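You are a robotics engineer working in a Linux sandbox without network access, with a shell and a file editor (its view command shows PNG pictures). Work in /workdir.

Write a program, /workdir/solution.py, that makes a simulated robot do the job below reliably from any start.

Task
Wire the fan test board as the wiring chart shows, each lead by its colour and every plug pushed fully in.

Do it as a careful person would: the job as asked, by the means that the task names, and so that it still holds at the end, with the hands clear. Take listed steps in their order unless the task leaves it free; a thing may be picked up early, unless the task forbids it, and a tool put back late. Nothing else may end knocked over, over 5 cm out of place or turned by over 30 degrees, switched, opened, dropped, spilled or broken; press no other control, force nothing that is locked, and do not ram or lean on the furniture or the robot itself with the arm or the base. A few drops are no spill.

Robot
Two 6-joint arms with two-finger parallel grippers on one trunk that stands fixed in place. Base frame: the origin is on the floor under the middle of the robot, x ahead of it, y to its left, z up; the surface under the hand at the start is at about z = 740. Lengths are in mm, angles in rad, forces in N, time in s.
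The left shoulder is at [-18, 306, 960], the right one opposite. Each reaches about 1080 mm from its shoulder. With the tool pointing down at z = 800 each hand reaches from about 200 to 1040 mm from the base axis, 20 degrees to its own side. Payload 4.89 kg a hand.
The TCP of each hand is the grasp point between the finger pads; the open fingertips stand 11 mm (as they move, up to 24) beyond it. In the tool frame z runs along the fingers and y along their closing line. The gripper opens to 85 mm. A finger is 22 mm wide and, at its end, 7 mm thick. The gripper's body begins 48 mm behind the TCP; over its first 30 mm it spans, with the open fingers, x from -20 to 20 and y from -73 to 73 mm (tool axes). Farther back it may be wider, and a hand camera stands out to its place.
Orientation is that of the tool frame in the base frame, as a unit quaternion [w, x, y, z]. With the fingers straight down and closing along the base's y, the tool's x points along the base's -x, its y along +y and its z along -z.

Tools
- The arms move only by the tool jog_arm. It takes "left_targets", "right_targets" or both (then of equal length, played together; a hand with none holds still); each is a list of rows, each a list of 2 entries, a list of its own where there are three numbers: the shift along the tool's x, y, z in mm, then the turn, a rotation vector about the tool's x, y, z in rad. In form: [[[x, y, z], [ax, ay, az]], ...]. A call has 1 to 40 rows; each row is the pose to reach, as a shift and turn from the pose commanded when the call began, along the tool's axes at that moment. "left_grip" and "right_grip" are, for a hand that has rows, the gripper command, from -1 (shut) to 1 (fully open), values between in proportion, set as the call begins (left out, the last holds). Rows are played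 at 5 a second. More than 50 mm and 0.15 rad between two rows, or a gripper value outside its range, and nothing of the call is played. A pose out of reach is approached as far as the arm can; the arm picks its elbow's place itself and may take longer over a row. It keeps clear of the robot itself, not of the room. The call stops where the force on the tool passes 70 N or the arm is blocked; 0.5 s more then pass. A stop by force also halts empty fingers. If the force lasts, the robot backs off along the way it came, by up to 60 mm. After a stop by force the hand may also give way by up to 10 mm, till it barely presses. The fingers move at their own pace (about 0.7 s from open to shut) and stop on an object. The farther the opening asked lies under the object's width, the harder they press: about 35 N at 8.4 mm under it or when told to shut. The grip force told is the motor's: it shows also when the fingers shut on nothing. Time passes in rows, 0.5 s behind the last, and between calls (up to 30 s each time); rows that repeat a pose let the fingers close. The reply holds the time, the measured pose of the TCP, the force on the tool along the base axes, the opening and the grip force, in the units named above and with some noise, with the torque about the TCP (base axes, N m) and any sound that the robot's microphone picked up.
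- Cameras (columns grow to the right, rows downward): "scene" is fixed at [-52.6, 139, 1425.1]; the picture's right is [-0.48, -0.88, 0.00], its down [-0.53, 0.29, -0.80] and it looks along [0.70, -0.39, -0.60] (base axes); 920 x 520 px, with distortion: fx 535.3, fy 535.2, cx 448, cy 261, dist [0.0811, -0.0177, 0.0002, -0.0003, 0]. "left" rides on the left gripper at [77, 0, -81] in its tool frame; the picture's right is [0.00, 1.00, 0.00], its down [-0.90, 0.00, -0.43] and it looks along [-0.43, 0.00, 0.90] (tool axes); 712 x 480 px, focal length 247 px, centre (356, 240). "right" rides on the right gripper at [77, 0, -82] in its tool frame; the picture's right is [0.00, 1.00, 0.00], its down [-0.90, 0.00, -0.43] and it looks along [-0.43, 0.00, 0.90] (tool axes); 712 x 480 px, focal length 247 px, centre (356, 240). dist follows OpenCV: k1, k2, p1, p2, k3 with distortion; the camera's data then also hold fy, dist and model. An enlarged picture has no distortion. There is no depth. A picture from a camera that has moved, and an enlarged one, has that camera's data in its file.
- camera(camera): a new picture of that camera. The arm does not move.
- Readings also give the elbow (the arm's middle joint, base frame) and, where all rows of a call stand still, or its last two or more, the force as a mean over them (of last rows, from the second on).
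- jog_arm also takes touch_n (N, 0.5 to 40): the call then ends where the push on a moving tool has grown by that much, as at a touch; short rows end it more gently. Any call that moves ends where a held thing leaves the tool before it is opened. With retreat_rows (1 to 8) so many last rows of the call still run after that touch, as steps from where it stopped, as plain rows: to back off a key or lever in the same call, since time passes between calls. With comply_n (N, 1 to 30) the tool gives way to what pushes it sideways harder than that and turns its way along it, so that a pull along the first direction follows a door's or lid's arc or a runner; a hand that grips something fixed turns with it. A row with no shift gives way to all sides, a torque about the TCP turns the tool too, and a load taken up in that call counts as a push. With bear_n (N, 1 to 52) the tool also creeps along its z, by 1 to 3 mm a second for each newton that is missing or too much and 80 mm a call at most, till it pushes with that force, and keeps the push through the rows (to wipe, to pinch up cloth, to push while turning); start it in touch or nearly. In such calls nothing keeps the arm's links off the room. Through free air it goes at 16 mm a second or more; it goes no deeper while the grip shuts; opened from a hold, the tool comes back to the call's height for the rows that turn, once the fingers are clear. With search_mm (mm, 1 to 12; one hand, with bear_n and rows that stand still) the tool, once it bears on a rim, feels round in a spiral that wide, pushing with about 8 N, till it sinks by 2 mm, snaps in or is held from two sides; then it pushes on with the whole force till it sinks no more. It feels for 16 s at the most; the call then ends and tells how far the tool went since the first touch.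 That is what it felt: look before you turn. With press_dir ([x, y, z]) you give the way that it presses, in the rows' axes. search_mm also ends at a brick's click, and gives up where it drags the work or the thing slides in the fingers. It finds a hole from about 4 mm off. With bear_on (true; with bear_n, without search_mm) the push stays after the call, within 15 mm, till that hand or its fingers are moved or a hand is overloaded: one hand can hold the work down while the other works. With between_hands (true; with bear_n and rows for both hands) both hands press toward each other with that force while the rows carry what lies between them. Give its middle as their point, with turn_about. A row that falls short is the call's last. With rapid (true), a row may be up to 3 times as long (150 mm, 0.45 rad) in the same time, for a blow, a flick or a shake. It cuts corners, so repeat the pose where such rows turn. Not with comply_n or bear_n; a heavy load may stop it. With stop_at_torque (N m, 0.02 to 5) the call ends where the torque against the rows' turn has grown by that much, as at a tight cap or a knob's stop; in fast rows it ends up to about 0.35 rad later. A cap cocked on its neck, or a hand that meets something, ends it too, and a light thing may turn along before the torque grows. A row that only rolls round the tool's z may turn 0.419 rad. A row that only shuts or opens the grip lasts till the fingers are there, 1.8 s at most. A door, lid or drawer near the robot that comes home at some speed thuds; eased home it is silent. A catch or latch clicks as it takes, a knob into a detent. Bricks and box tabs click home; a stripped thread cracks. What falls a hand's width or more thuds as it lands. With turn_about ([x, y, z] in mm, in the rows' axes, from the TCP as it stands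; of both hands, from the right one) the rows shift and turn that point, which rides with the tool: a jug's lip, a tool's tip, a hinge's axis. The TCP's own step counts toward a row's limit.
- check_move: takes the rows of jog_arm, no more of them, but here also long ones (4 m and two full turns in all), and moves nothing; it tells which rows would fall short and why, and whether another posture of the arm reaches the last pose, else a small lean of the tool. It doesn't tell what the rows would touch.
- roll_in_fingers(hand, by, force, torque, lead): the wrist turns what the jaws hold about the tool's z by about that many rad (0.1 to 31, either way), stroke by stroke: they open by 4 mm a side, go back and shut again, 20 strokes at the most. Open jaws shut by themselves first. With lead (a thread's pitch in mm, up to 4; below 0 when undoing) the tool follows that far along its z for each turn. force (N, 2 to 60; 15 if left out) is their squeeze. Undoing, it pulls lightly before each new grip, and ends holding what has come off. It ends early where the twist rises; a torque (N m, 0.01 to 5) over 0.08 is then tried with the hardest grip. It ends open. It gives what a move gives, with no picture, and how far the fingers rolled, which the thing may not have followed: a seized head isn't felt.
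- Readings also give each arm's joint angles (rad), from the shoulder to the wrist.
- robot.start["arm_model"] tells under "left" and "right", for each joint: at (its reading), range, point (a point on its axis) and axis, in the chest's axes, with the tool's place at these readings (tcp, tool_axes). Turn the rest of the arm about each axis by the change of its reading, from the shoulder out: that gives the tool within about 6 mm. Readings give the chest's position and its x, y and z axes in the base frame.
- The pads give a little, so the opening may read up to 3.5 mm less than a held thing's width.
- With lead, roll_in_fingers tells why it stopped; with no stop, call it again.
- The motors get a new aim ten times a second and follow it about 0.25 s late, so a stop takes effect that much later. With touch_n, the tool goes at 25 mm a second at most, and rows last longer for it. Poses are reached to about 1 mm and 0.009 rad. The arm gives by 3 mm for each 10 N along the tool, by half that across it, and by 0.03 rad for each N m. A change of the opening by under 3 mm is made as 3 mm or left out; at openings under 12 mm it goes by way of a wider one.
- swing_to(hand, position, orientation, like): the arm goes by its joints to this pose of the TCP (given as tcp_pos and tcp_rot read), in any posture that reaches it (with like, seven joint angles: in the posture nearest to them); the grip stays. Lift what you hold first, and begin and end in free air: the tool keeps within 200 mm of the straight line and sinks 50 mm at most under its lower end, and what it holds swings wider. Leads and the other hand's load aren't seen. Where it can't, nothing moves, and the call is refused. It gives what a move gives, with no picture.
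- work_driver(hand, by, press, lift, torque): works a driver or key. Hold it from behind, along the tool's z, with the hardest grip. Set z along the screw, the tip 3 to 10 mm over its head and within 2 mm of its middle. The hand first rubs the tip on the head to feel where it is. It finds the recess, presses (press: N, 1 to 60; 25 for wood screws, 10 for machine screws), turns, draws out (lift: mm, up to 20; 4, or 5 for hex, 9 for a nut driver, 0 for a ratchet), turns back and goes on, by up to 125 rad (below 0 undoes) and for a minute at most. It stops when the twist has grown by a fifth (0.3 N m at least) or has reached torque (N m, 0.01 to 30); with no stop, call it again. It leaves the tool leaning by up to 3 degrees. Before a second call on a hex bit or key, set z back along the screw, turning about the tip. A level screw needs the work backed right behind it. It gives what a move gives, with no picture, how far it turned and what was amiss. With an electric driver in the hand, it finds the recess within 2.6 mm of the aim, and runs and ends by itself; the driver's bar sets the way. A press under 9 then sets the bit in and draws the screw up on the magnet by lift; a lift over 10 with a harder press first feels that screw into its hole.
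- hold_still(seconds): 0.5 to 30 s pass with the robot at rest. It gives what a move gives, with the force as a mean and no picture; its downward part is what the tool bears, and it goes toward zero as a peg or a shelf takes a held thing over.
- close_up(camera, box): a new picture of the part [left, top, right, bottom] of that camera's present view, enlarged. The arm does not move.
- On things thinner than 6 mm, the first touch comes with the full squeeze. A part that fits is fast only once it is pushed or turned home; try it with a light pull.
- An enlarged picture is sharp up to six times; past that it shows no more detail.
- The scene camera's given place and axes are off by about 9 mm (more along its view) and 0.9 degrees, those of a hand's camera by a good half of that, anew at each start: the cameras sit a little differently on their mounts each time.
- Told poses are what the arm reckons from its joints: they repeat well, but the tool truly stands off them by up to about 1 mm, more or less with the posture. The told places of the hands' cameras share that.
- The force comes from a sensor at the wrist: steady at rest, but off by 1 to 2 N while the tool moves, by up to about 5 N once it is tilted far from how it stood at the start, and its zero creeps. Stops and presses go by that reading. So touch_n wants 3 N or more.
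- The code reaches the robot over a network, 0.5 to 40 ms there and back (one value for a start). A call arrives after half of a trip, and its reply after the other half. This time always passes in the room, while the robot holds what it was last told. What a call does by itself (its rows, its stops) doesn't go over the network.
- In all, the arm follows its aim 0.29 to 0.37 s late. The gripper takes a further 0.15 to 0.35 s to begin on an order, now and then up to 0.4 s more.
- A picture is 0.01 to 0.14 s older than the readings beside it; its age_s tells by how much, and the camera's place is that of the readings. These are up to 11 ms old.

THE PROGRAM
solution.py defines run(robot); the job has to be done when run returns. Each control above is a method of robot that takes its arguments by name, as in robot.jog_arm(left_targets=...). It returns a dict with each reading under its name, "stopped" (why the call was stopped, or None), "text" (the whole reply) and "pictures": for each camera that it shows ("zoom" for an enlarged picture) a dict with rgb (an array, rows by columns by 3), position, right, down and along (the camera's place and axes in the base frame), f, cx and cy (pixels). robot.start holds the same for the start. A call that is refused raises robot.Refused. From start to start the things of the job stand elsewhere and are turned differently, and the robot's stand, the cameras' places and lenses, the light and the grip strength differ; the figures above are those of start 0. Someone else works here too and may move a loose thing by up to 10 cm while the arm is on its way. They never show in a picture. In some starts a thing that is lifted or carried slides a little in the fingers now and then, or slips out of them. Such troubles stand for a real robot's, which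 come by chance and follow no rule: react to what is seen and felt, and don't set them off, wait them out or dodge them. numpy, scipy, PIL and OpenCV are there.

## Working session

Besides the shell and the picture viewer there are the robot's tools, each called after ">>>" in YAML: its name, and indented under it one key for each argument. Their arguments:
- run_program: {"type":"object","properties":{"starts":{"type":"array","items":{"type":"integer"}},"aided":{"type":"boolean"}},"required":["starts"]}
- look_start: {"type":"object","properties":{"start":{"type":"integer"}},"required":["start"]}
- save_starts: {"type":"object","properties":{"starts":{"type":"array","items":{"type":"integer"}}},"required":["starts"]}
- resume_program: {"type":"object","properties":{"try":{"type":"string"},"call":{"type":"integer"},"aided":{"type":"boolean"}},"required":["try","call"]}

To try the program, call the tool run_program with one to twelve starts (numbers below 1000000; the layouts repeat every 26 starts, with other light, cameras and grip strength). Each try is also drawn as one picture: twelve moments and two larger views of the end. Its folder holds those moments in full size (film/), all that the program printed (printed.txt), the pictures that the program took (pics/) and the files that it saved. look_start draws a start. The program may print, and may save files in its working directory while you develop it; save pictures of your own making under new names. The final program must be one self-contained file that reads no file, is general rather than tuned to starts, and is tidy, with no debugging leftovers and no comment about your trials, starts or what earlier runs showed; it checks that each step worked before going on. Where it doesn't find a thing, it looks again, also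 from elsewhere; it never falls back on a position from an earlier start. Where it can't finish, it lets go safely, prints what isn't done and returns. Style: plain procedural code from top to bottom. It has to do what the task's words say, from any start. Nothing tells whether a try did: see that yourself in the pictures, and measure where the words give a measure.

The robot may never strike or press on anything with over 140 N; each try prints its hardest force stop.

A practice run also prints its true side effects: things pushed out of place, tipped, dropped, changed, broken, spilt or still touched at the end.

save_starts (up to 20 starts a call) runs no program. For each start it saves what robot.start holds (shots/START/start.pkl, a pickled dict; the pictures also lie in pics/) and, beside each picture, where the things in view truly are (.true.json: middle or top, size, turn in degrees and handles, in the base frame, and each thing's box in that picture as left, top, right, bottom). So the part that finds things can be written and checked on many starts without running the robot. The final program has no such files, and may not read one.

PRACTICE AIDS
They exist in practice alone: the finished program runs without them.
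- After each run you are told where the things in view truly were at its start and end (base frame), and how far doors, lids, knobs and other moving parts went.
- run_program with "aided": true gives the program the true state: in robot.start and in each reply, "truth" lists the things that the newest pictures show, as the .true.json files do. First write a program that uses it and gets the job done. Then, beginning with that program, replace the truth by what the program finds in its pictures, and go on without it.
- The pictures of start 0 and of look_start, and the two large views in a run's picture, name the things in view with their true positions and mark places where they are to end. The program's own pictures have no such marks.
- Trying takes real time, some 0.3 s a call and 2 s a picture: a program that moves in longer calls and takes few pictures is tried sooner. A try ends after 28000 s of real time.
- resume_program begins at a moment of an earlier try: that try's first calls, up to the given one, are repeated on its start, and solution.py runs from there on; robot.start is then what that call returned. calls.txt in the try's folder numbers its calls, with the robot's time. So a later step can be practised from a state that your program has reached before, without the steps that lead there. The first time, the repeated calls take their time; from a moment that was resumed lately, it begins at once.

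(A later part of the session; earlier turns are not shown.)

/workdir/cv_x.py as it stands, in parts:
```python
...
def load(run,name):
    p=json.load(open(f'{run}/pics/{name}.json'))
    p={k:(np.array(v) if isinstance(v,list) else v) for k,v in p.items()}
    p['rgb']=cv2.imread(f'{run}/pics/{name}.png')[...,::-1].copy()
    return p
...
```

View /workdir/v/a.png

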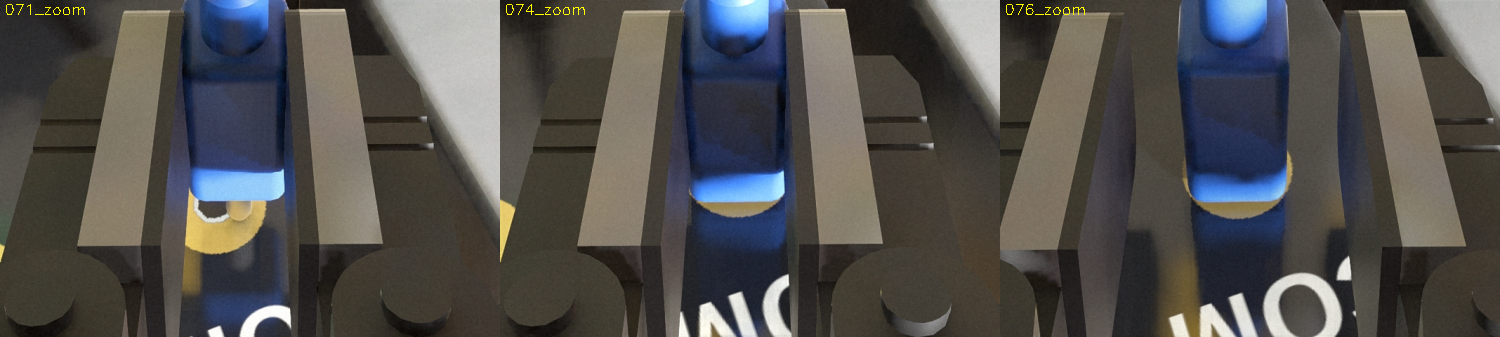

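```bash
mkdir -p /workdir/src; cd /workdir; cat > src/a_head.py <<'EOF'
"""Wire the fan test board: seven coloured leads, fourteen banana plugs.

Lengths are in mm, angles in rad. Most of the work is done in the board's frame: its origin
lies on the bench under the socket SWITCH 1, u runs along the row of sockets, d into the
boxes and z up. A heading of 0 points at the board.
"""
from types import SimpleNamespace

import cv2
import numpy as np
from scipy.optimize import least_squares
from scipy.spatial.transform import Rotation

# The wiring chart, and each socket's place along the row.
CHART = {
    "brown": ("SUPPLY L", "SWITCH IN"),
    "blue": ("SUPPLY N", "MOTOR COM"),
    "white": ("SWITCH 1", "MOTOR LOW"),
    "yellow": ("SWITCH 2", "MOTOR MED"),
    "red": ("SWITCH 3", "MOTOR HIGH"),
    "green": ("MOTOR MAIN", "CAPACITOR B"),
    "purple": ("MOTOR AUX", "CAPACITOR A"),
}
SOCKETS = {
    "SWITCH 1": 0, "SWITCH 2": 34, "SWITCH 3": 68, "SWITCH IN": 102,
    "SUPPLY L": 158, "SUPPLY N": 192,
    "MOTOR COM": 248, "MOTOR HIGH": 282, "MOTOR MED": 316,
    "MOTOR LOW": 350, "MOTOR MAIN": 384, "MOTOR AUX": 418,
    "CAPACITOR A": 474, "CAPACITOR B": 508,
}
SOCKET_Z = 52.0
ROW = np.array([[u, 0.0, SOCKET_Z] for u in SOCKETS.values()])
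BENCH_Z = 740.0
LID_Z = 82.0

# What the arms keep clear of, as boxes (u from, to, d from, to, z from, to).
OBSTACLES = np.array([
    [-24, 530, 0, 85, 0, LID_Z],        # the four housings
    [15, 190, 12, 60, 0, 105],          # knob and button
    [295, 420, 2, 68, 0, 150],          # motor
    [468, 514, 20, 50, 0, 118],         # capacitor
    [0, 505, 125, 330, 0, 130],         # the leaning chart, in three steps
    [0, 505, 160, 330, 0, 260],
    [0, 505, 195, 330, 0, 390],
    [-3000, 3000, 325, 900, -800, 3000],  # wall
    [-900, -195, -340, 120, 0, 60],     # other people's things on the bench
], float)

# A plug, measured along its axis from the middle of its square body.
PLUG_WIDTH = 12.0
BODY_HALF = 14.0
PIN_TIP = 28.0
SLEEVE_END = -23.0
CORD_LENGTH = 385.0

# The hand: how far its nearly shut fingers reach past the TCP, and their size.
FINGER_REACH = 23.8
FINGER_HALF_WIDTH = 11.0
FINGER_THICKNESS = 7.0
FULL_OPENING = 85.0
PICTURE_SIZE = (712, 480)
HANDS = ("right", "left")


# ---------------------------------------------------------------- geometry

def wrap(angle):
    return (angle + np.pi) % (2 * np.pi) - np.pi


def turn(axis, angle):
    return Rotation.from_euler(axis, angle).as_matrix()


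def frame(position, rotation):
    pose = np.eye(4)
    pose[:3, :3], pose[:3, 3] = rotation, position
    return pose


def apply(pose, points):
    return np.asarray(points, float) @ pose[:3, :3].T + pose[:3, 3]


def shifted(pose, by):
    return frame(pose[:3, 3] + by, pose[:3, :3])


def forward(heading):
    return np.array([-np.sin(heading), np.cos(heading), 0.0])


def attitude(heading, tilt=0.0, roll=0.0):
    """Fingers down, tilted toward the heading and rolled about it; the camera trails behind."""
    down = np.array([[0.0, -1, 0], [-1, 0, 0], [0, 0, -1]])
    return turn("z", heading) @ turn("y", roll) @ turn("x", tilt) @ down


def board_frame(x, y, z, yaw):
    return frame([x, y, z], turn("z", yaw))


EOF
cat > src/b_arm.py <<'EOF'
# ---------------------------------------------------------------- the arms' reach

def make_arm(start, name):
    model = start["arm_model"][name]
    moving = [k for k, (low, high) in enumerate(model["range"]) if high > low]
    chest = np.array(start["chest position"], float)
    tool = measured_pose(start, name)
    camera = camera_pose(start["pictures"][name])
    return SimpleNamespace(
        name=name, moving=moving,
        rest=np.array(model["at"])[moving],
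        limits=np.array(model["range"])[moving],
        pivots=np.array(model["point"])[moving] + chest,
        axes=np.array(model["axis"])[moving],
        rest_tool=frame(np.array(model["tcp"]) + chest, np.array(model["tool_axes"]).T),
        aim=tool, mount=np.linalg.inv(tool) @ camera, camera_fix=np.eye(4),
        board=None, calibrated=False, parked=False)


def measured_pose(reading, name):
    w, x, y, z = reading[name + "_tcp_rot"]
    return frame(reading[name + "_tcp_pos"], Rotation.from_quat([x, y, z, w]).as_matrix())


def arm_shape(arm, joints):
    """For rows of joint angles: the joints' pivots and axes, the TCP and the tool's axes."""
    rotation = np.tile(np.eye(3), (len(joints), 1, 1))
    offset = np.zeros((len(joints), 3))
    pivots, axes = [], []
    for pivot, axis, angle in zip(arm.pivots, arm.axes, (joints - arm.rest).T):
        pivots.append(rotation @ pivot + offset)
        axes.append(rotation @ axis)
        rotation = rotation @ Rotation.from_rotvec(angle[:, None] * axis).as_matrix()
        offset = pivots[-1] - rotation @ pivot
    tcp = rotation @ arm.rest_tool[:3, 3] + offset
    return np.stack(pivots, 1), np.stack(axes, 1), tcp, rotation @ arm.rest_tool[:3, :3]


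def bearing(arm, poses):
    """The direction from the arm's foot to the TCP, and the hand's yaw, in the base frame."""
    out = poses[..., :2, 3] - arm.pivots[0, :2]
    return np.arctan2(out[..., 1], out[..., 0]), np.arctan2(-poses[..., 1, 0], -poses[..., 0, 0])


def solve_joints(arm, poses):
    """Joint angles for base-frame poses, in the arm's own posture, and which were reached."""
    way, yaw = bearing(arm, poses)
    rest_way, rest_yaw = bearing(arm, arm.rest_tool)
    joints = np.tile(arm.rest, (len(poses), 1))
    joints[:, 0] += (way - rest_way) * arm.axes[0, 2]
    joints[:, 5] += wrap(yaw - rest_yaw - way + rest_way) * np.sign(arm.axes[5, 2])
    for _ in range(25):
        pivots, axes, tcp, rotation = arm_shape(arm, joints)
        twist = Rotation.from_matrix(poses[:, :3, :3] @ rotation.transpose(0, 2, 1)).as_rotvec()
        error = np.hstack([(poses[:, :3, 3] - tcp) / 400, twist])
        if np.abs(error).max() < 5e-4:
            break
        jacobian = np.concatenate([np.cross(axes, tcp[:, None] - pivots) / 400, axes], 2)
        normal = jacobian @ jacobian.transpose(0, 2, 1) + 1e-4 * np.eye(6)
        step = np.linalg.solve(normal, jacobian @ error[..., None])[..., 0]
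        joints += step / np.maximum(1, np.abs(step).max(1, keepdims=True) / 0.4)
        joints[:, 2] = np.maximum(joints[:, 2], 0.1)
    joints[:, 5] = wrap(joints[:, 5])
    inside = (joints > arm.limits[:, 0] + 0.08) & (joints < arm.limits[:, 1] - 0.08)
    return joints, (np.abs(error).max(1) < 2e-3) & inside.all(1)


def hand_spheres(opening=22.0):
    """Spheres (x, y, z, radius) in the tool frame that cover the hand and its camera."""
    pad = opening / 2
    fingers = [[x, side * y, z, r] for side in (-1, 1) for x, y, z, r in (
        (-7.5, pad + 3.5, 20, 3.5), (7.5, pad + 3.5, 20, 3.5), (-7.5, pad + 3.5, 5, 3.5),
        (0, pad + 7, 5, 7), (0, pad + 7, -8, 9), (-8, pad + 12, -24, 11), (8, pad + 12, -24, 11),
        (0, pad + 28, -40, 17), (0, 50, -62, 20), (0, 20, -62, 20))]
    body = [[0, 0, -105, 40], [0, 0, -150, 40], [0, 0, -195, 42], [0, 0, -242, 58],
            [55, 0, -115, 15], [86, 0, -98, 27]]
    return np.array(fingers + body, float)


def clearance(centres, radii, boxes):
    """The least gap between spheres (..., n, 3) and boxes."""
    centres = centres[..., None, :]
    outside = np.maximum(np.maximum(boxes[:, 0::2] - centres, centres - boxes[:, 1::2]), 0)
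    return (np.linalg.norm(outside, axis=-1).min(-1) - radii).min(-1)


def strain(arm, poses, boxes=OBSTACLES):
    """How awkward each board-frame pose is for this arm: inf if out of reach or not clear."""
    poses = np.array(poses)
    joints, reached = solve_joints(arm, arm.board @ poses)
    pivots = apply(np.linalg.inv(arm.board), arm_shape(arm, joints)[0])
    links = [pivots[:, k] + part * (pivots[:, k + 1] - pivots[:, k])
             for k in (2, 3, 4) for part in (0.3, 0.6, 0.85, 1)]
    spheres = hand_spheres()
    centres = spheres[:, :3] @ poses[:, :3, :3].transpose(0, 2, 1) + poses[:, None, :3, 3]
    clear = ((clearance(np.stack(links, 1), 60.0, boxes) > 10)
             & (clearance(centres, spheres[:, 3], boxes) > 1.5))
    elbow = joints[:, 2]
    wrist_out = np.linalg.norm((pivots[:, 5] - pivots[:, 0])[:, :2], axis=1)
    cost = 2 * np.maximum(0.7 - elbow, 0) + np.maximum(380 - wrist_out, 0) / 100
    return np.where(reached & clear & (elbow > 0.3) & (wrist_out > 240), cost, np.inf)


# ---------------------------------------------------------------- moving

def tool_pose(job, arm):
    """Where the hand is, in the board's frame."""
    return np.linalg.inv(arm.board) @ measured_pose(job.reading, arm.name)


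def tool_force(job, arm):
    return arm.board[:3, :3].T @ job.reading[arm.name + "_contact_force"]


def opening_of(job, arm):
    return job.reading[arm.name + "_opening"]


def line(arm, start, end, step):
    """Base-frame poses from start to end, turning the way round that the wrist allows."""
    (way0, yaw0), (way1, yaw1) = bearing(arm, start), bearing(arm, end)
    spin = wrap(yaw1 - yaw0)
    if abs(spin) > 0.5:
        spin = wrap(yaw1 - way1) - wrap(yaw0 - way0) + wrap(way1 - way0)
    lean = Rotation.from_matrix(start[:3, :3].T @ turn("z", -spin) @ end[:3, :3]).as_rotvec()
    shift = end[:3, 3] - start[:3, 3]
    count = int(max(np.linalg.norm(shift) / step, (abs(spin) + np.linalg.norm(lean)) / 0.14)) + 1
    return [frame(start[:3, 3] + part * shift,
                  turn("z", part * spin) @ start[:3, :3]
                  @ Rotation.from_rotvec(part * lean).as_matrix())
            for part in np.arange(1, count + 1) / count]


def rows_from(start, poses):
    steps = [np.linalg.inv(start) @ pose for pose in poses]
    return [[s[:3, 3].tolist(), Rotation.from_matrix(s[:3, :3]).as_rotvec().tolist()]
            for s in steps]


def path(arm, targets, step):
    poses = [arm.aim]
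    for target in targets:
        poses += line(arm, poses[-1], arm.board @ target, step)
    return poses[1:]


def move(job, arm, *targets, step=45.0, opening=None, settle=0, **options):
    """Take the hand through board-frame poses. Returns whether it went all the way."""
    poses = path(arm, targets, step) or [arm.aim]
    poses += [poses[-1]] * settle
    if opening is not None:
        options[arm.name + "_grip"] = 2 * opening / FULL_OPENING - 1
    arm.parked = False
    while poses:
        rows = rows_from(arm.aim, poses[:40])
        count = next((k for k, row in enumerate(rows) if np.linalg.norm(row[1]) > 2.8), len(rows))
        job.reading = job.robot.jog_arm(**{arm.name + "_targets": rows[:count]}, **options)
        job.snapped |= "snap" in job.reading["text"]
        here = measured_pose(job.reading, arm.name)
        if job.reading["stopped"] or "out of reach" in job.reading["text"]:
            arm.aim = here
            return False
        arm.aim, poses = poses[count - 1], poses[count:]
    off = np.linalg.inv(arm.aim) @ here
    unloaded = np.linalg.norm(tool_force(job, arm)) < 4.5
    if unloaded and (np.linalg.norm(off[:3, 3]) > 1.2 or np.abs(off[:3, :3] - np.eye(3)).max() > 0.01):
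        arm.aim = here
    return True


def park(job, arm):
    """Lift the hand out of the other arm's way, to the spot by its shoulder farthest from the wall."""
    if arm.parked:
        return
    to_board = np.linalg.inv(arm.board)
    foot = arm.pivots[0]
    spots = [to_board @ frame([foot[0] + 280, foot[1] * part, foot[2] + 440], attitude(-np.pi / 2))
             for part in (1.0, 0.85, 0.7)]
    spot = next((s for s in spots if s[1, 3] < 170), spots[-1])
    move(job, arm, shifted(to_board @ arm.aim, [0, 0, 120]), spot)
    arm.parked = True


def take_over(job, arm):
    """Make this the working arm: the other one is parked and this one's camera is measured."""
    for other in job.arms:
        if other is not arm:
            park(job, other)
    job.arm = arm
    if not arm.calibrated:
        calibrate(job, arm)


EOF
cat > src/c_cam.py <<'EOF'
# ---------------------------------------------------------------- pictures

def camera_pose(picture):
    return frame(picture["position"],
                 np.column_stack([picture["right"], picture["down"], picture["along"]]))


def as_view(picture, pose):
    """A picture with its camera's pose in the frame that it will be asked about."""
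    return SimpleNamespace(
        rgb=picture["rgb"], told=camera_pose(picture), pose=pose, f=picture["f"],
        centre=np.array([picture["cx"], picture["cy"]]) - 0.5, dist=picture.get("dist"))


def project(view, points):
    local = apply(np.linalg.inv(view.pose), points)
    flat = local[..., :2] / np.maximum(local[..., 2:], 1.0)
    if view.dist is not None:
        r2 = np.minimum((flat ** 2).sum(-1, keepdims=True), 2.0)
        flat = flat * (1 + view.dist[0] * r2 + view.dist[1] * r2 ** 2)
    return view.centre + view.f * flat


def on_plane(view, pixels, axis, level):
    """Where the pixels' rays meet the plane at which this coordinate has this level."""
    flat = (np.asarray(pixels, float) - view.centre) / view.f
    rays = np.concatenate([flat, np.ones_like(flat[..., :1])], -1) @ view.pose[:3, :3].T
    eye = view.pose[:3, 3]
    return eye + rays * (level - eye[axis]) / rays[..., axis:axis + 1]


def sample(view, points):
    """The picture's colours at a two-dimensional array of points, and which are in the picture."""
    pixels = project(view, points).astype(np.float32)
    height, width = view.rgb.shape[:2]
    seen = ((pixels >= 0) & (pixels <= [width - 1, height - 1])).all(-1)
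    colours = cv2.remap(view.rgb, pixels, None, cv2.INTER_LINEAR, borderMode=cv2.BORDER_REPLICATE)
    return colours.astype(np.float32), seen


def look(job, arm, points=None):
    """A picture from this hand, enlarged to just hold the given board-frame points."""
    to_board = np.linalg.inv(arm.board)
    if points is None:
        picture = job.robot.camera(camera=arm.name)["pictures"][arm.name]
    else:
        whole = as_view(job.robot.start["pictures"][arm.name],
                        tool_pose(job, arm) @ arm.mount @ arm.camera_fix)
        size = np.array(PICTURE_SIZE)
        pixels = np.clip(project(whole, points), 0, size)
        low, high = pixels.min(0), pixels.max(0)
        extent = size * np.clip(((high - low) / size).max(), 1 / 6, 1)
        corner = np.clip((low + high - extent) / 2, 0, size - extent)
        box = [int(round(v)) for v in (*corner, *(corner + extent))]
        picture = job.robot.close_up(camera=arm.name, box=box)["pictures"]["zoom"]
    return as_view(picture, to_board @ camera_pose(picture) @ arm.camera_fix)


def peaks(score, least, apart):
    """Row, column (to a fraction of a pixel) and value of each local maximum, best first."""
    top = (score == cv2.dilate(score, np.ones((apart, apart), np.uint8))) & (score > least)
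    found = []
    for i, j in np.argwhere(top[1:-1, 1:-1]) + 1:
        fine = [(a - c) / (2 * min(a - 2 * b + c, -1e-9))
                for a, b, c in (score[i - 1:i + 2, j], score[i, j - 1:j + 2])]
        found.append((i + fine[0], j + fine[1], score[i, j]))
    return sorted(found, key=lambda peak: -peak[2])


# ---------------------------------------------------------------- finding the board

def board_marks():
    """Points on the board, and how light each looks: 1 white, 0 grey, -1 black."""
    marks = [(u, d, LID_Z, 1) for u in (-12, 8, 95, 115) for d in (10, 24)]
    marks += [(u, 10, LID_Z, 1) for u in (460, 475, 490, 505, 522)]
    marks += [(u, d, LID_Z, 0) for u in (145, 205) for d in (10, 35, 60)]
    marks += [(u, d, LID_Z, -0.7) for u in (235, 255, 275, 410, 432) for d in (6, 16)]
    marks += [(u, 35, LID_Z + 9, -1) for u in (45, 51, 57)]
    marks += [(u, 35, LID_Z + 17, -1) for u in (485, 491, 497)]
    marks += [(u, -25, 0, 0) for u in (-10, 50, 110, 240, 330, 420, 490)]
    return np.array(marks, float)


def board_guesses(pictures):
    """Likely poses of the board, best first: its pattern of lids round the red button."""
    marks = board_marks()
    expected = marks[:, 3] - marks[:, 3].mean()
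    button = np.array([175.0, 35.0, LID_Z + 4])
    yaws = np.radians(np.arange(0, 360, 1.0))
    around = np.einsum("yij,mj->ymi", turn("z", yaws), marks[:, :3] - button)
    guesses = []
    for picture in pictures:
        view = as_view(picture, camera_pose(picture))
        x, y = np.meshgrid(np.arange(0, 1400, 3.0), np.arange(-900, 900, 3.0))
        level = np.stack([x, y, np.full_like(x, BENCH_Z + button[2])], -1)
        rgb, seen = sample(view, level)
        red = seen * np.clip((rgb[..., 0] - rgb[..., 1:].max(-1)) / (rgb[..., 0] + 30) - 0.2, 0, 0.2) * 5
        red = red.astype(np.float32)
        spot = cv2.GaussianBlur(red, (0, 0), 2) - 2 * cv2.blur(red, (23, 23))
        for i, j, redness in peaks(spot, 0.2, 9)[:25]:
            centre = level[int(round(i)), int(round(j))]
            rgb, seen = sample(view, centre + around)
            light = np.log(rgb.mean(-1) + 25)
            light = np.where(seen, light - light.mean(1, keepdims=True), 0)
            match = light @ expected / np.linalg.norm(expected) / np.sqrt((light ** 2).sum(1) + 0.5)
            k = match.argmax()
            origin = centre - turn("z", yaws[k]) @ button
            guesses.append((match[k] + 0.3 * redness, board_frame(*origin, yaws[k])))
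    support = [score + 0.3 * sum(other for other, near in guesses if other > 0.7 and near is not pose
                                 and np.abs(apply(near, ROW) - apply(pose, ROW)).max() < 50)
               for score, pose in guesses]
    return [guesses[k][1] for k in np.argsort(support)[::-1] if support[k] > 0.7]


def find_rings(view, u_from, u_to, z_range, least=0.8):
    """Pixels of the sockets' brass rings in this part of the board's face."""
    scale = 3
    u, z = np.meshgrid(np.arange(u_from - 10, u_to + 10, 1 / scale),
                       np.arange(SOCKET_Z - z_range - 10, SOCKET_Z + z_range + 10, 1 / scale))
    rgb, seen = sample(view, np.stack([u, np.zeros_like(u), z], -1))
    brass = (rgb[..., :2].mean(-1) - rgb[..., 2]) / (rgb.mean(-1) + 20)
    radius = np.hypot(*np.mgrid[-10 * scale:10 * scale + 1, -10 * scale:10 * scale + 1]) / scale
    ring = cv2.GaussianBlur(((radius > 2.5) & (radius < 7)).astype(np.float32), (0, 0), 1.5)
    score = cv2.matchTemplate(brass, ring, cv2.TM_CCOEFF_NORMED)
    whole = cv2.erode(seen.astype(np.uint8), np.ones((16 * scale, 16 * scale), np.uint8))
    score *= whole[10 * scale:-10 * scale, 10 * scale:-10 * scale]
    centres = [[u_from + j / scale, 0, SOCKET_Z - z_range + i / scale]
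               for i, j, _ in peaks(score, least, 12 * scale)]
    return project(view, np.reshape(centres, (-1, 3)))


def match_row(points):
    """The shift and turn that lays the row of sockets on these points, or None if unclear."""
    flat = points[:, 0] + 1j * points[:, 1]
    fits = []
    for a in flat:
        for b in flat[flat.real > a.real + 100]:
            for first in ROW[:, 0]:
                for last in ROW[np.abs((ROW[:, 0] - first) / abs(b - a) - 1) < 0.07, 0]:
                    along = (b - a) / (last - first)
                    origin = a - first * along
                    miss = np.abs(origin + along * ROW[:, :1] - flat).min(1)
                    fits.append((np.maximum(1 - (miss / 6) ** 2, 0).sum(), origin, along))
    if not fits:
        return None
    score, origin, along = max(fits, key=lambda fit: fit[0])
    rival = max([fit[0] for fit in fits if abs(fit[1] - origin) > 20], default=0)
    if score < 6 or score < rival + 0.8:
        return None
    yaw = np.angle(along)
    origin += 254 * (along - np.exp(1j * yaw))
    return board_frame(origin.real, origin.imag, 0, yaw)


def viewpoint(target, distance, heading, tilt):
    """The pose from which the hand's camera has the target just above the fingertips."""
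    rotation = attitude(heading, tilt)
    return frame(np.array(target, float) - rotation @ [0, 0, 0] - rotation @ (
        np.array([77, 0, -81]) + distance * np.array([-0.4, 0, 0.917])), rotation)


def sight_row(job, arm):
    """Look at the row from well above the bench and move the board's frame onto it."""
    for distance, heading in ((330, 0), (330, 0.3), (330, -0.3), (400, 0)):
        poses = [viewpoint([u, 0, SOCKET_Z], distance, heading, 0.35) for u in (254, 320, 190, 390, 460)]
        costs = strain(arm, poses) + 0.1 * np.arange(len(poses))
        if np.isinf(costs.min()):
            continue
        lifted = shifted(np.linalg.inv(arm.board) @ arm.aim, [0, 0, 40])
        move(job, arm, lifted, poses[costs.argmin()], opening=22, settle=1)
        view = look(job, arm, [[-60, 0, SOCKET_Z], [570, 0, SOCKET_Z]])
        correction = match_row(on_plane(view, find_rings(view, -80, 590, 50, 0.65), 2, SOCKET_Z))
        if correction is not None:
            arm.board = arm.board @ correction
            return True
    return False


def find_board(job):
    """Set the board's frame for both arms. Returns whether the board was found."""
    pictures = list(job.robot.start["pictures"].values())
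    for _ in range(3):
        for guess in board_guesses(pictures)[:2]:
            for arm in job.arms:
                arm.board = guess
            middle = [viewpoint([u, 0, SOCKET_Z], 330, 0, 0.35) for u in (100, 254)]
            arm = min(job.arms, key=lambda a: np.minimum(strain(a, middle), 9).sum())
            for other in job.arms:
                if other is not arm:
                    park(job, other)
            if sight_row(job, arm):
                for other in job.arms:
                    other.board = arm.board
                take_over(job, arm)
                return True
        for arm in job.arms:
            arm.board = np.eye(4)
            move(job, arm, shifted(arm.aim, [0, 0, 60]))
        pictures = [job.robot.camera(camera=name)["pictures"][name] for name in ("scene", *HANDS)]
    return False


def fit_camera(arm, sightings):
    """Fit the camera's true place on its hand, and the board's, to the rings that were seen."""
    board = arm.board

    def unpack(v):
        return (frame(v[:3], Rotation.from_rotvec(v[3:6] / 100).as_matrix()),
                board @ board_frame(*v[6:9], v[9] / 100))

    def misses(v):
        fix, placed = unpack(v)
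        terms = [v[:3] / 6, v[3:6] / 0.8, [(placed[2, 3] - BENCH_Z) / 1.0]]
        for view, sockets, pixels in sightings:
            view.pose = np.linalg.inv(placed) @ view.told @ fix
            depth = apply(np.linalg.inv(view.pose), sockets)[:, 2:]
            terms.append(((project(view, sockets) - pixels) * depth / view.f / 0.6).ravel())
        return np.concatenate(terms)

    start = np.r_[arm.camera_fix[:3, 3],
                  Rotation.from_matrix(arm.camera_fix[:3, :3]).as_rotvec() * 100, np.zeros(4)]
    arm.camera_fix, arm.board = unpack(least_squares(misses, start, loss="soft_l1", f_scale=2).x)


def calibrate(job, arm):
    """See the sockets from several sides, to learn how the camera sits on this hand."""
    sightings = []
    for distance, heading, tilt in ((300, 0, 0.3), (240, 0.7, 0.35), (210, 0, 0.7),
                                    (240, -0.7, 0.35), (215, 0, 0.05)):
        places = np.arange(90, 500, 40)
        poses = [viewpoint([u, 0, SOCKET_Z], distance, heading, tilt) for u in places]
        costs = strain(arm, poses) + np.abs(places - 290) / 500
        if np.isinf(costs.min()):
            continue
        u = places[costs.argmin()]
        move(job, arm, poses[costs.argmin()], opening=22, settle=1)
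        view = look(job, arm, [[u - 150, 0, SOCKET_Z], [u + 150, 0, SOCKET_Z]])
        pixels = find_rings(view, -20, 530, 14)
        gaps = np.linalg.norm(on_plane(view, pixels, 1, 0)[:, None] - ROW, axis=-1)
        good = gaps.min(1, initial=99) < 14
        if good.sum() >= 3:
            sightings.append((view, ROW[gaps[good].argmin(1)], pixels[good]))
            fit_camera(arm, sightings)
    arm.calibrated = len(sightings) >= 3


EOF
cat src/a_head.py src/b_arm.py src/c_cam.py > lib.py
cat > t1.py <<'EOF'
from lib import *
import pickle,time
out={}
for i in range(26):
    d=pickle.load(open(f'shots/{i}/start.pkl','rb'))
    t=time.time()
    g=board_guesses(d['pictures'].values())
    out[i]=g[0]
    print(i,[(np.round(p[:2,3]).astype(int).tolist(),round(np.degrees(np.arctan2(p[1,0],p[0,0])))) for p in g],round(time.time()-t,1))
pickle.dump(out,open('boards.pkl','wb'))
EOF
python3 t1.py
```

```text
0 [([889, -343], 180), ([869, -361], 179), ([892, -367], 180), ([1177, -371], 42)] 0.2
1 [([918, 316], -135), ([903, 342], -134)] 0.1
2 [([937, -271], 180), ([942, -286], -179), ([936, -277], 176), ([625, -221], 9), ([648, -114], -19)] 0.2
3 [([877, -376], 180), ([889, -367], 180), ([888, -403], 176), ([653, -76], -60), ([715, -55], -68), ([793, -478], -87)] 0.1
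4 [([898, -376], 180), ([884, -376], 179), ([894, -388], 176), ([782, -952], 84)] 0.1
5 [([933, -325], -179), ([926, -316], 179), ([934, -331], 180)] 0.1
6 [([927, 540], -134), ([918, 531], -136), ([632, 393], -16)] 0.1
7 [([919, -280], 180), ([936, -262], -179), ([940, -271], 180), ([724, 16], -58)] 0.2
8 [([930, -277], -179), ([930, -283], 176), ([935, -280], 178), ([1106, -217], -8), ([1067, -214], -9)] 0.1
9 [([890, -355], 179), ([883, -376], 180), ([897, -382], 176), ([775, -490], -84), ([829, -485], -90)] 0.1
10 [([992, -316], 179), ([994, -325], 180), ([621, -155], 28), ([637, -106], 24), ([662, 68], -66), ([720, 72], -72)] 0.1
11 [([977, -376], 179), ([986, -367], 179), ([984, -376], 176), ([688, -898], 76)] 0.1
12 [([894, -406], -179), ([882, -412], -179), ([893, -418], 179), ([1421, -530], 141)] 0.1
13 [([946, -274], 180), ([940, -277], 180), ([931, -265], 180), ([1234, -229], -68), ([701, 156], -65), ([783, -418], -63), ([743, -729], 92)] 0.1
14 [([921, 345], -136), ([563, 262], 7), ([607, 265], 9), ([1043, 626], -12)] 0.1
15 [([938, -247], 179), ([922, -274], 180), ([622, 46], -58)] 0.2
16 [([974, -310], -177), ([969, -271], -178), ([976, -331], 180)] 0.1
17 [([891, -391], -179), ([885, -355], -178), ([877, -373], 180)] 0.2
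18 [([929, -373], 179), ([939, -388], 176)] 0.1
19 [([953, -331], 179), ([937, -325], 180), ([928, -319], 180)] 0.1
20 [([936, 543], -134), ([924, 546], -136), ([910, 545], -133), ([597, 522], -24)] 0.1
21 [([989, -313], 179), ([979, -322], 180), ([989, -316], -177), ([654, -233], 11)] 0.2
22 [([908, -346], 179), ([931, -322], 180), ([665, -18], -56), ([714, -21], -59)] 0.2
23 [([926, -322], 179), ([946, -316], 180), ([944, -331], 179), ([1478, 191], -168)] 0.1
24 [([934, -283], 180), ([933, -253], -179), ([933, -262], -178), ([832, -361], -84)] 0.1
25 [([948, -268], -179), ([937, -265], 180), ([936, -295], 175)] 0.2
```

```bash
cd /workdir; cat lib.py > solution.py; cat >> solution.py <<'EOF'
import pickle
def top_view(arm,u,d,height):
    poses=[];pen=[]
    for du,dd,h,t in [(a,b,h,t) for a in (0,40,80,140,-40,-80,-140) for b in (0,-40,-80) for h in (0,) for t in (0,0.15)]:
        R=attitude(h,t); poses.append(frame(np.array([u+du,d+dd,height])-R@[77,0,-81],R)); pen.append(np.hypot(du,dd)/100+t)
    c=strain(arm,poses)+pen
    return poses[c.argmin()] if np.isfinite(c.min()) else None
def run(robot):
    job=SimpleNamespace(robot=robot,reading=robot.start,snapped=False,arm=None,arms=[make_arm(robot.start,n) for n in HANDS])
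    ok=find_board(job)
    out=[]
    for k,arm in enumerate([job.arm]+[a for a in job.arms if a is not job.arm]):
        if k and abs(job.arms[0].board[1,0])>.3: break
        take_over(job,arm)
        print(ok,arm.name,arm.calibrated,np.round(arm.board[:3,3],1),round(np.degrees(np.arctan2(arm.board[1,0],arm.board[0,0])),2),np.round(arm.camera_fix[:3,3],1),np.round(Rotation.from_matrix(arm.camera_fix[:3,:3]).as_rotvec(),4),job.reading['time_s'])
        p=top_view(arm,250 if k==0 else 450,-235,400)
        move(job,arm,p,settle=1)
        out.append(('over',look(job,arm,[[-190,-370,0],[260,-370,0],[-190,20,0],[260,20,0]])))
        out.append(('over',look(job,arm,[[240,-370,0],[690,-370,0],[240,20,0],[690,20,0]])))
        v=look(job,arm,apply(tool_pose(job,arm),[[11,-25,24],[11,25,24],[11,0,0]]))
        out.append(('finger',v,tool_pose(job,arm),opening_of(job,arm)))
        for u in ((-20,130,280) if k==0 else (430,580)):
            p=top_view(arm,u,-150,270)
            if p is None: print('no view',u); continue
            move(job,arm,p,settle=1)
            out.append(('top',look(job,arm,[[u-110,-230,0],[u+110,-230,0],[u-110,-30,0],[u+110,-30,0]])))
    print(job.reading['time_s'])
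    pickle.dump(out,open('out.pkl','wb'))
EOF
```

```text
(no output)
```

>>> run_program:
  starts: [2,5,6,10,14,16]

```text
start 2: the program ran to its end; ended at 49 s after 42 calls; force stops 0; side effects: none; picture: runs/008_start2/film.png
truly, at the start (base frame, mm): brown test lead middle [741.0, -42.0, 743.0]; brown test plug middle [785.0, -154.0, 746.0], turned -170.0 degrees; brown test plug middle [738.0, -163.0, 746.0], turned -170.0 degrees; blue test lead middle [443.0, -53.0, 743.0]; blue test plug middle [512.0, -153.0, 746.0], turned -157.0 degrees; blue test plug middle [468.0, -172.0, 746.0], turned -157.0 degrees; white test lead middle [998.0, -109.0, 743.0]; white test plug middle [1019.0, -228.0, 746.0], turned 179.0 degrees; white test plug middle [971.0, -227.0, 746.0], turned 179.0 degrees; yellow test lead middle [672.0, -84.0, 743.0]; yellow test plug middle [692.0, -203.0, 746.0], turned 178.0 degrees; yellow test plug middle [644.0, -201.0, 746.0], turned 178.0 degrees; red test lead middle [830.0, 6.0, 743.0]; red test plug middle [906.0, -87.0, 746.0], turned -152.0 degrees; red test plug middle [864.0, -110.0, 746.0], turned -152.0 degrees; green test lead middle [586.0, -41.0, 743.0]
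truly, at the end (base frame, mm): brown test lead middle [741.0, -42.0, 743.0]; brown test plug middle [785.0, -154.0, 746.0], turned -170.0 degrees; brown test plug middle [738.0, -163.0, 746.0], turned -170.0 degrees; blue test lead middle [443.0, -53.0, 743.0]; blue test plug middle [512.0, -153.0, 746.0], turned -157.0 degrees; blue test plug middle [468.0, -172.0, 746.0], turned -157.0 degrees; white test lead middle [998.0, -109.0, 743.0]; white test plug middle [1019.0, -228.0, 746.0], turned 179.0 degrees; white test plug middle [971.0, -227.0, 746.0], turned 179.0 degrees; yellow test lead middle [672.0, -84.0, 743.0]; yellow test plug middle [692.0, -203.0, 746.0], turned 178.0 degrees; yellow test plug middle [644.0, -201.0, 746.0], turned 178.0 degrees; red test lead middle [830.0, 6.0, 743.0]; red test plug middle [906.0, -87.0, 746.0], turned -152.0 degrees; red test plug middle [864.0, -110.0, 746.0], turned -152.0 degrees; green test lead middle [586.0, -41.0, 743.0]
True right True [ 934.5 -275.2  740.4] 179.82 [-0.1 -5.4 -5.9] [-0.0033 -0.001   0.0033] 18.6
True left True [ 934.7 -275.7  739.9] 179.84 [-2.6  2.4 -0.2] [ 0.0031 -0.0055  0.0024] 43.9
49.3

start 5: the program ran to its end; ended at 50 s after 42 calls; force stops 0; side effects: none; picture: runs/008_start5/film.png
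truly, at the start (base frame, mm): brown test lead middle [737.0, -138.0, 743.0]; brown test plug middle [817.0, -228.0, 746.0], turned -150.0 degrees; brown test plug middle [775.0, -252.0, 746.0], turned -150.0 degrees; blue test lead middle [435.0, -135.0, 745.0]; blue test plug middle [491.0, -237.0, 746.0], turned -158.0 degrees; blue test plug middle [446.0, -255.0, 746.0], turned -158.0 degrees; white test lead middle [1027.0, -120.0, 743.0]; white test plug middle [1019.0, -240.0, 746.0], turned 165.0 degrees; white test plug middle [973.0, -228.0, 746.0], turned 165.0 degrees; yellow test lead middle [606.0, -96.0, 744.0]; yellow test plug middle [692.0, -186.0, 746.0], turned -149.0 degrees; yellow test plug middle [651.0, -202.0, 746.0], turned -145.0 degrees; red test lead middle [843.0, -146.0, 743.0]; red test plug middle [914.0, -245.0, 746.0], turned -156.0 degrees; red test plug middle [870.0, -264.0, 746.0], turned -156.0 degrees; green test lead middle [529.0, -96.0, 744.0]
truly, at the end (base frame, mm): brown test lead middle [737.0, -138.0, 743.0]; brown test plug middle [817.0, -228.0, 746.0], turned -150.0 degrees; brown test plug middle [775.0, -252.0, 746.0], turned -150.0 degrees; blue test lead middle [435.0, -135.0, 745.0]; blue test plug middle [491.0, -237.0, 746.0], turned -158.0 degrees; blue test plug middle [446.0, -255.0, 746.0], turned -158.0 degrees; white test lead middle [1027.0, -120.0, 743.0]; white test plug middle [1019.0, -240.0, 746.0], turned 165.0 degrees; white test plug middle [973.0, -228.0, 746.0], turned 165.0 degrees; yellow test lead middle [606.0, -96.0, 744.0]; yellow test plug middle [692.0, -186.0, 746.0], turned -149.0 degrees; yellow test plug middle [651.0, -202.0, 746.0], turned -145.0 degrees; red test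 lead middle [843.0, -146.0, 743.0]; red test plug middle [914.0, -245.0, 746.0], turned -156.0 degrees; red test plug middle [870.0, -264.0, 746.0], turned -156.0 degrees; green test lead middle [529.0, -96.0, 744.0]
True right True [ 934.3 -325.2  740.6] 179.86 [5.3 4.1 0.1] [ 0.0058  0.0086 -0.0039] 18.7
True left True [ 933.3 -328.1  740. ] 179.73 [-2.1  1.3 -8. ] [-0.0007 -0.001  -0.0031] 44.7
50.3

start 6: the program ran to its end; ended at 24 s after 23 calls; force stops 0; side effects: none; picture: runs/008_start6/film.png
truly, at the start (base frame, mm): brown test lead middle [665.0, 572.0, 743.0]; brown test plug middle [771.0, 512.0, 746.0], turned -131.0 degrees; brown test plug middle [739.0, 476.0, 746.0], turned -131.0 degrees; blue test lead middle [394.0, 380.0, 743.0]; blue test plug middle [510.0, 346.0, 746.0], turned -118.0 degrees; blue test plug middle [488.0, 303.0, 746.0], turned -118.0 degrees; white test lead middle [931.0, 710.0, 743.0]; white test plug middle [1011.0, 619.0, 746.0], turned -150.0 degrees; white test plug middle [969.0, 595.0, 746.0], turned -150.0 degrees; yellow test lead middle [620.0, 496.0, 743.0]; yellow test plug middle [713.0, 420.0, 746.0], turned -141.0 degrees; yellow test plug middle [676.0, 389.0, 746.0], turned -141.0 degrees; red test lead middle [725.0, 672.0, 743.0]; red test plug middle [826.0, 605.0, 746.0], turned -135.0 degrees; red test plug middle [792.0, 571.0, 746.0], turned -135.0 degrees; green test lead middle [501.0, 466.0, 743.0]
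truly, at the end (base frame, mm): brown test lead middle [665.0, 572.0, 743.0]; brown test plug middle [771.0, 512.0, 746.0], turned -131.0 degrees; brown test plug middle [739.0, 476.0, 746.0], turned -131.0 degrees; blue test lead middle [394.0, 380.0, 743.0]; blue test plug middle [510.0, 346.0, 746.0], turned -118.0 degrees; blue test plug middle [488.0, 303.0, 746.0], turned -118.0 degrees; white test lead middle [931.0, 710.0, 743.0]; white test plug middle [1011.0, 619.0, 746.0], turned -150.0 degrees; white test plug middle [969.0, 595.0, 746.0], turned -150.0 degrees; yellow test lead middle [620.0, 496.0, 743.0]; yellow test plug middle [713.0, 420.0, 746.0], turned -141.0 degrees; yellow test plug middle [676.0, 389.0, 746.0], turned -141.0 degrees; red test lead middle [725.0, 672.0, 743.0]; red test plug middle [826.0, 605.0, 746.0], turned -135.0 degrees; red test plug middle [792.0, 571.0, 746.0], turned -135.0 degrees; green test lead middle [501.0, 466.0, 743.0]
True left True [927.3 536.  740.1] -135.38 [ 4.   3.2 -6.8] [-0.0004  0.004  -0.0057] 16.4
23.7

start 10: the program ran to its end; ended at 49 s after 42 calls; force stops 0; side effects: none; picture: runs/008_start10/film.png
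truly, at the start (base frame, mm): brown test lead middle [775.0, -19.0, 744.0]; brown test plug middle [783.0, -140.0, 746.0], turned 172.0 degrees; brown test plug middle [736.0, -133.0, 746.0], turned 172.0 degrees; blue test lead middle [477.0, -83.0, 743.0]; blue test plug middle [530.0, -192.0, 746.0], turned -166.0 degrees; blue test plug middle [483.0, -204.0, 746.0], turned -166.0 degrees; white test lead middle [1035.0, -126.0, 743.0]; white test plug middle [1076.0, -239.0, 746.0], turned -172.0 degrees; white test plug middle [1028.0, -246.0, 746.0], turned -172.0 degrees; yellow test lead middle [730.0, -92.0, 743.0]; yellow test plug middle [734.0, -213.0, 746.0], turned 171.0 degrees; yellow test plug middle [687.0, -205.0, 746.0], turned 171.0 degrees; red test lead middle [875.0, 6.0, 742.0]; red test plug middle [886.0, -114.0, 746.0], turned 174.0 degrees; red test plug middle [838.0, -109.0, 746.0], turned 174.0 degrees; green test lead middle [620.0, -153.0, 743.0]
truly, at the end (base frame, mm): brown test lead middle [775.0, -19.0, 744.0]; brown test plug middle [783.0, -140.0, 746.0], turned 172.0 degrees; brown test plug middle [736.0, -133.0, 746.0], turned 172.0 degrees; blue test lead middle [477.0, -83.0, 743.0]; blue test plug middle [530.0, -192.0, 746.0], turned -166.0 degrees; blue test plug middle [483.0, -204.0, 746.0], turned -166.0 degrees; white test lead middle [1035.0, -126.0, 743.0]; white test plug middle [1076.0, -239.0, 746.0], turned -172.0 degrees; white test plug middle [1028.0, -246.0, 746.0], turned -172.0 degrees; yellow test lead middle [730.0, -92.0, 743.0]; yellow test plug middle [734.0, -213.0, 746.0], turned 171.0 degrees; yellow test plug middle [687.0, -205.0, 746.0], turned 171.0 degrees; red test lead middle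 [875.0, 6.0, 742.0]; red test plug middle [886.0, -114.0, 746.0], turned 174.0 degrees; red test plug middle [838.0, -109.0, 746.0], turned 174.0 degrees; green test lead middle [620.0, -153.0, 743.0]
True right True [ 984.1 -325.8  741.5] 179.9 [ 3.5  0.3 -0.7] [ 0.0051 -0.0041 -0.0062] 18.4
True left True [ 983.6 -325.9  739.5] 179.87 [-1.2  3.9 -1.8] [ 0.0042 -0.0067 -0.0155] 43.5
48.9

start 14: the program ran to its end; ended at 26 s after 23 calls; force stops 0; side effects: none; picture: runs/008_start14/film.png
truly, at the start (base frame, mm): brown test lead middle [671.0, 382.0, 743.0]; brown test plug middle [772.0, 315.0, 746.0], turned -135.0 degrees; brown test plug middle [739.0, 281.0, 746.0], turned -135.0 degrees; blue test lead middle [421.0, 232.0, 743.0]; blue test plug middle [538.0, 198.0, 746.0], turned -118.0 degrees; blue test plug middle [515.0, 156.0, 746.0], turned -118.0 degrees; white test lead middle [935.0, 503.0, 743.0]; white test plug middle [989.0, 395.0, 746.0], turned -165.0 degrees; white test plug middle [943.0, 382.0, 746.0], turned -165.0 degrees; yellow test lead middle [617.0, 277.0, 743.0]; yellow test plug middle [711.0, 202.0, 746.0], turned -140.0 degrees; yellow test plug middle [674.0, 171.0, 746.0], turned -140.0 degrees; red test lead middle [792.0, 495.0, 743.0]; red test plug middle [843.0, 385.0, 746.0], turned -167.0 degrees; red test plug middle [796.0, 374.0, 746.0], turned -167.0 degrees; green test lead middle [505.0, 129.0, 744.0]
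truly, at the end (base frame, mm): brown test lead middle [671.0, 382.0, 743.0]; brown test plug middle [772.0, 315.0, 746.0], turned -135.0 degrees; brown test plug middle [739.0, 281.0, 746.0], turned -135.0 degrees; blue test lead middle [421.0, 232.0, 743.0]; blue test plug middle [538.0, 198.0, 746.0], turned -118.0 degrees; blue test plug middle [515.0, 156.0, 746.0], turned -118.0 degrees; white test lead middle [935.0, 503.0, 743.0]; white test plug middle [989.0, 395.0, 746.0], turned -165.0 degrees; white test plug middle [943.0, 382.0, 746.0], turned -165.0 degrees; yellow test lead middle [617.0, 277.0, 743.0]; yellow test plug middle [711.0, 202.0, 746.0], turned -140.0 degrees; yellow test plug middle [674.0, 171.0, 746.0], turned -140.0 degrees; red test lead middle [792.0, 495.0, 743.0]; red test plug middle [843.0, 385.0, 746.0], turned -167.0 degrees; red test plug middle [796.0, 374.0, 746.0], turned -167.0 degrees; green test lead middle [505.0, 129.0, 744.0]
True left True [926.2 323.6 739.9] -135.09 [ 5.   2.3 -6.4] [ 0.0043 -0.0011 -0.0021] 17.9
25.6

start 16: the program ran to its end; ended at 50 s after 42 calls; force stops 0; side effects: none; picture: runs/008_start16/film.png
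truly, at the start (base frame, mm): brown test lead middle [881.0, -58.0, 743.0]; brown test plug middle [848.0, -172.0, 746.0], turned 150.0 degrees; brown test plug middle [807.0, -155.0, 746.0], turned 154.0 degrees; blue test lead middle [568.0, -64.0, 744.0]; blue test plug middle [557.0, -185.0, 746.0], turned 164.0 degrees; blue test plug middle [511.0, -171.0, 746.0], turned 165.0 degrees; white test lead middle [1053.0, -77.0, 743.0]; white test plug middle [1098.0, -189.0, 746.0], turned -170.0 degrees; white test plug middle [1051.0, -198.0, 746.0], turned -170.0 degrees; yellow test lead middle [657.0, -129.0, 743.0]; yellow test plug middle [739.0, -215.0, 746.0], turned -150.0 degrees; yellow test plug middle [701.0, -245.0, 746.0], turned -148.0 degrees; red test lead middle [927.0, -145.0, 744.0]; red test plug middle [987.0, -250.0, 746.0], turned -161.0 degrees; red test plug middle [941.0, -264.0, 746.0], turned -161.0 degrees; green test lead middle [602.0, -92.0, 744.0]
truly, at the end (base frame, mm): brown test lead middle [881.0, -58.0, 743.0]; brown test plug middle [848.0, -172.0, 746.0], turned 150.0 degrees; brown test plug middle [807.0, -155.0, 746.0], turned 154.0 degrees; blue test lead middle [568.0, -64.0, 744.0]; blue test plug middle [557.0, -185.0, 746.0], turned 164.0 degrees; blue test plug middle [511.0, -171.0, 746.0], turned 165.0 degrees; white test lead middle [1053.0, -77.0, 743.0]; white test plug middle [1098.0, -189.0, 746.0], turned -170.0 degrees; white test plug middle [1051.0, -198.0, 746.0], turned -170.0 degrees; yellow test lead middle [657.0, -129.0, 743.0]; yellow test plug middle [739.0, -215.0, 746.0], turned -150.0 degrees; yellow test plug middle [701.0, -245.0, 746.0], turned -148.0 degrees; red test lead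 middle [927.0, -145.0, 744.0]; red test plug middle [987.0, -250.0, 746.0], turned -161.0 degrees; red test plug middle [941.0, -264.0, 746.0], turned -161.0 degrees; green test lead middle [602.0, -92.0, 744.0]
True right True [ 984.  -325.9  740.2] 179.87 [ 8.9  5.7 12.4] [-0.0075  0.0083  0.0032] 18.6
True left True [ 984.8 -324.4  739.6] -179.82 [-0.8  1.2 -0.3] [-0.0085  0.0022 -0.003 ] 44.1
49.6
```

```bash
cd /workdir; for d in $(ls -d runs/* | tail -6); do echo $d; cat $d/printed.txt; done
```

```text
runs/008_start10
True right True [ 984.1 -325.8  741.5] 179.9 [ 3.5  0.3 -0.7] [ 0.0051 -0.0041 -0.0062] 18.4
True left True [ 983.6 -325.9  739.5] 179.87 [-1.2  3.9 -1.8] [ 0.0042 -0.0067 -0.0155] 43.5
48.9
runs/008_start14
True left True [926.2 323.6 739.9] -135.09 [ 5.   2.3 -6.4] [ 0.0043 -0.0011 -0.0021] 17.9
25.6
runs/008_start16
True right True [ 984.  -325.9  740.2] 179.87 [ 8.9  5.7 12.4] [-0.0075  0.0083  0.0032] 18.6
True left True [ 984.8 -324.4  739.6] -179.82 [-0.8  1.2 -0.3] [-0.0085  0.0022 -0.003 ] 44.1
49.6
runs/008_start2
True right True [ 934.5 -275.2  740.4] 179.82 [-0.1 -5.4 -5.9] [-0.0033 -0.001   0.0033] 18.6
True left True [ 934.7 -275.7  739.9] 179.84 [-2.6  2.4 -0.2] [ 0.0031 -0.0055  0.0024] 43.9
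49.3
runs/008_start5
True right True [ 934.3 -325.2  740.6] 179.86 [5.3 4.1 0.1] [ 0.0058  0.0086 -0.0039] 18.7
True left True [ 933.3 -328.1  740. ] 179.73 [-2.1  1.3 -8. ] [-0.0007 -0.001  -0.0031] 44.7
50.3
runs/008_start6
True left True [927.3 536.  740.1] -135.38 [ 4.   3.2 -6.8] [-0.0004  0.004  -0.0057] 16.4
23.7
```

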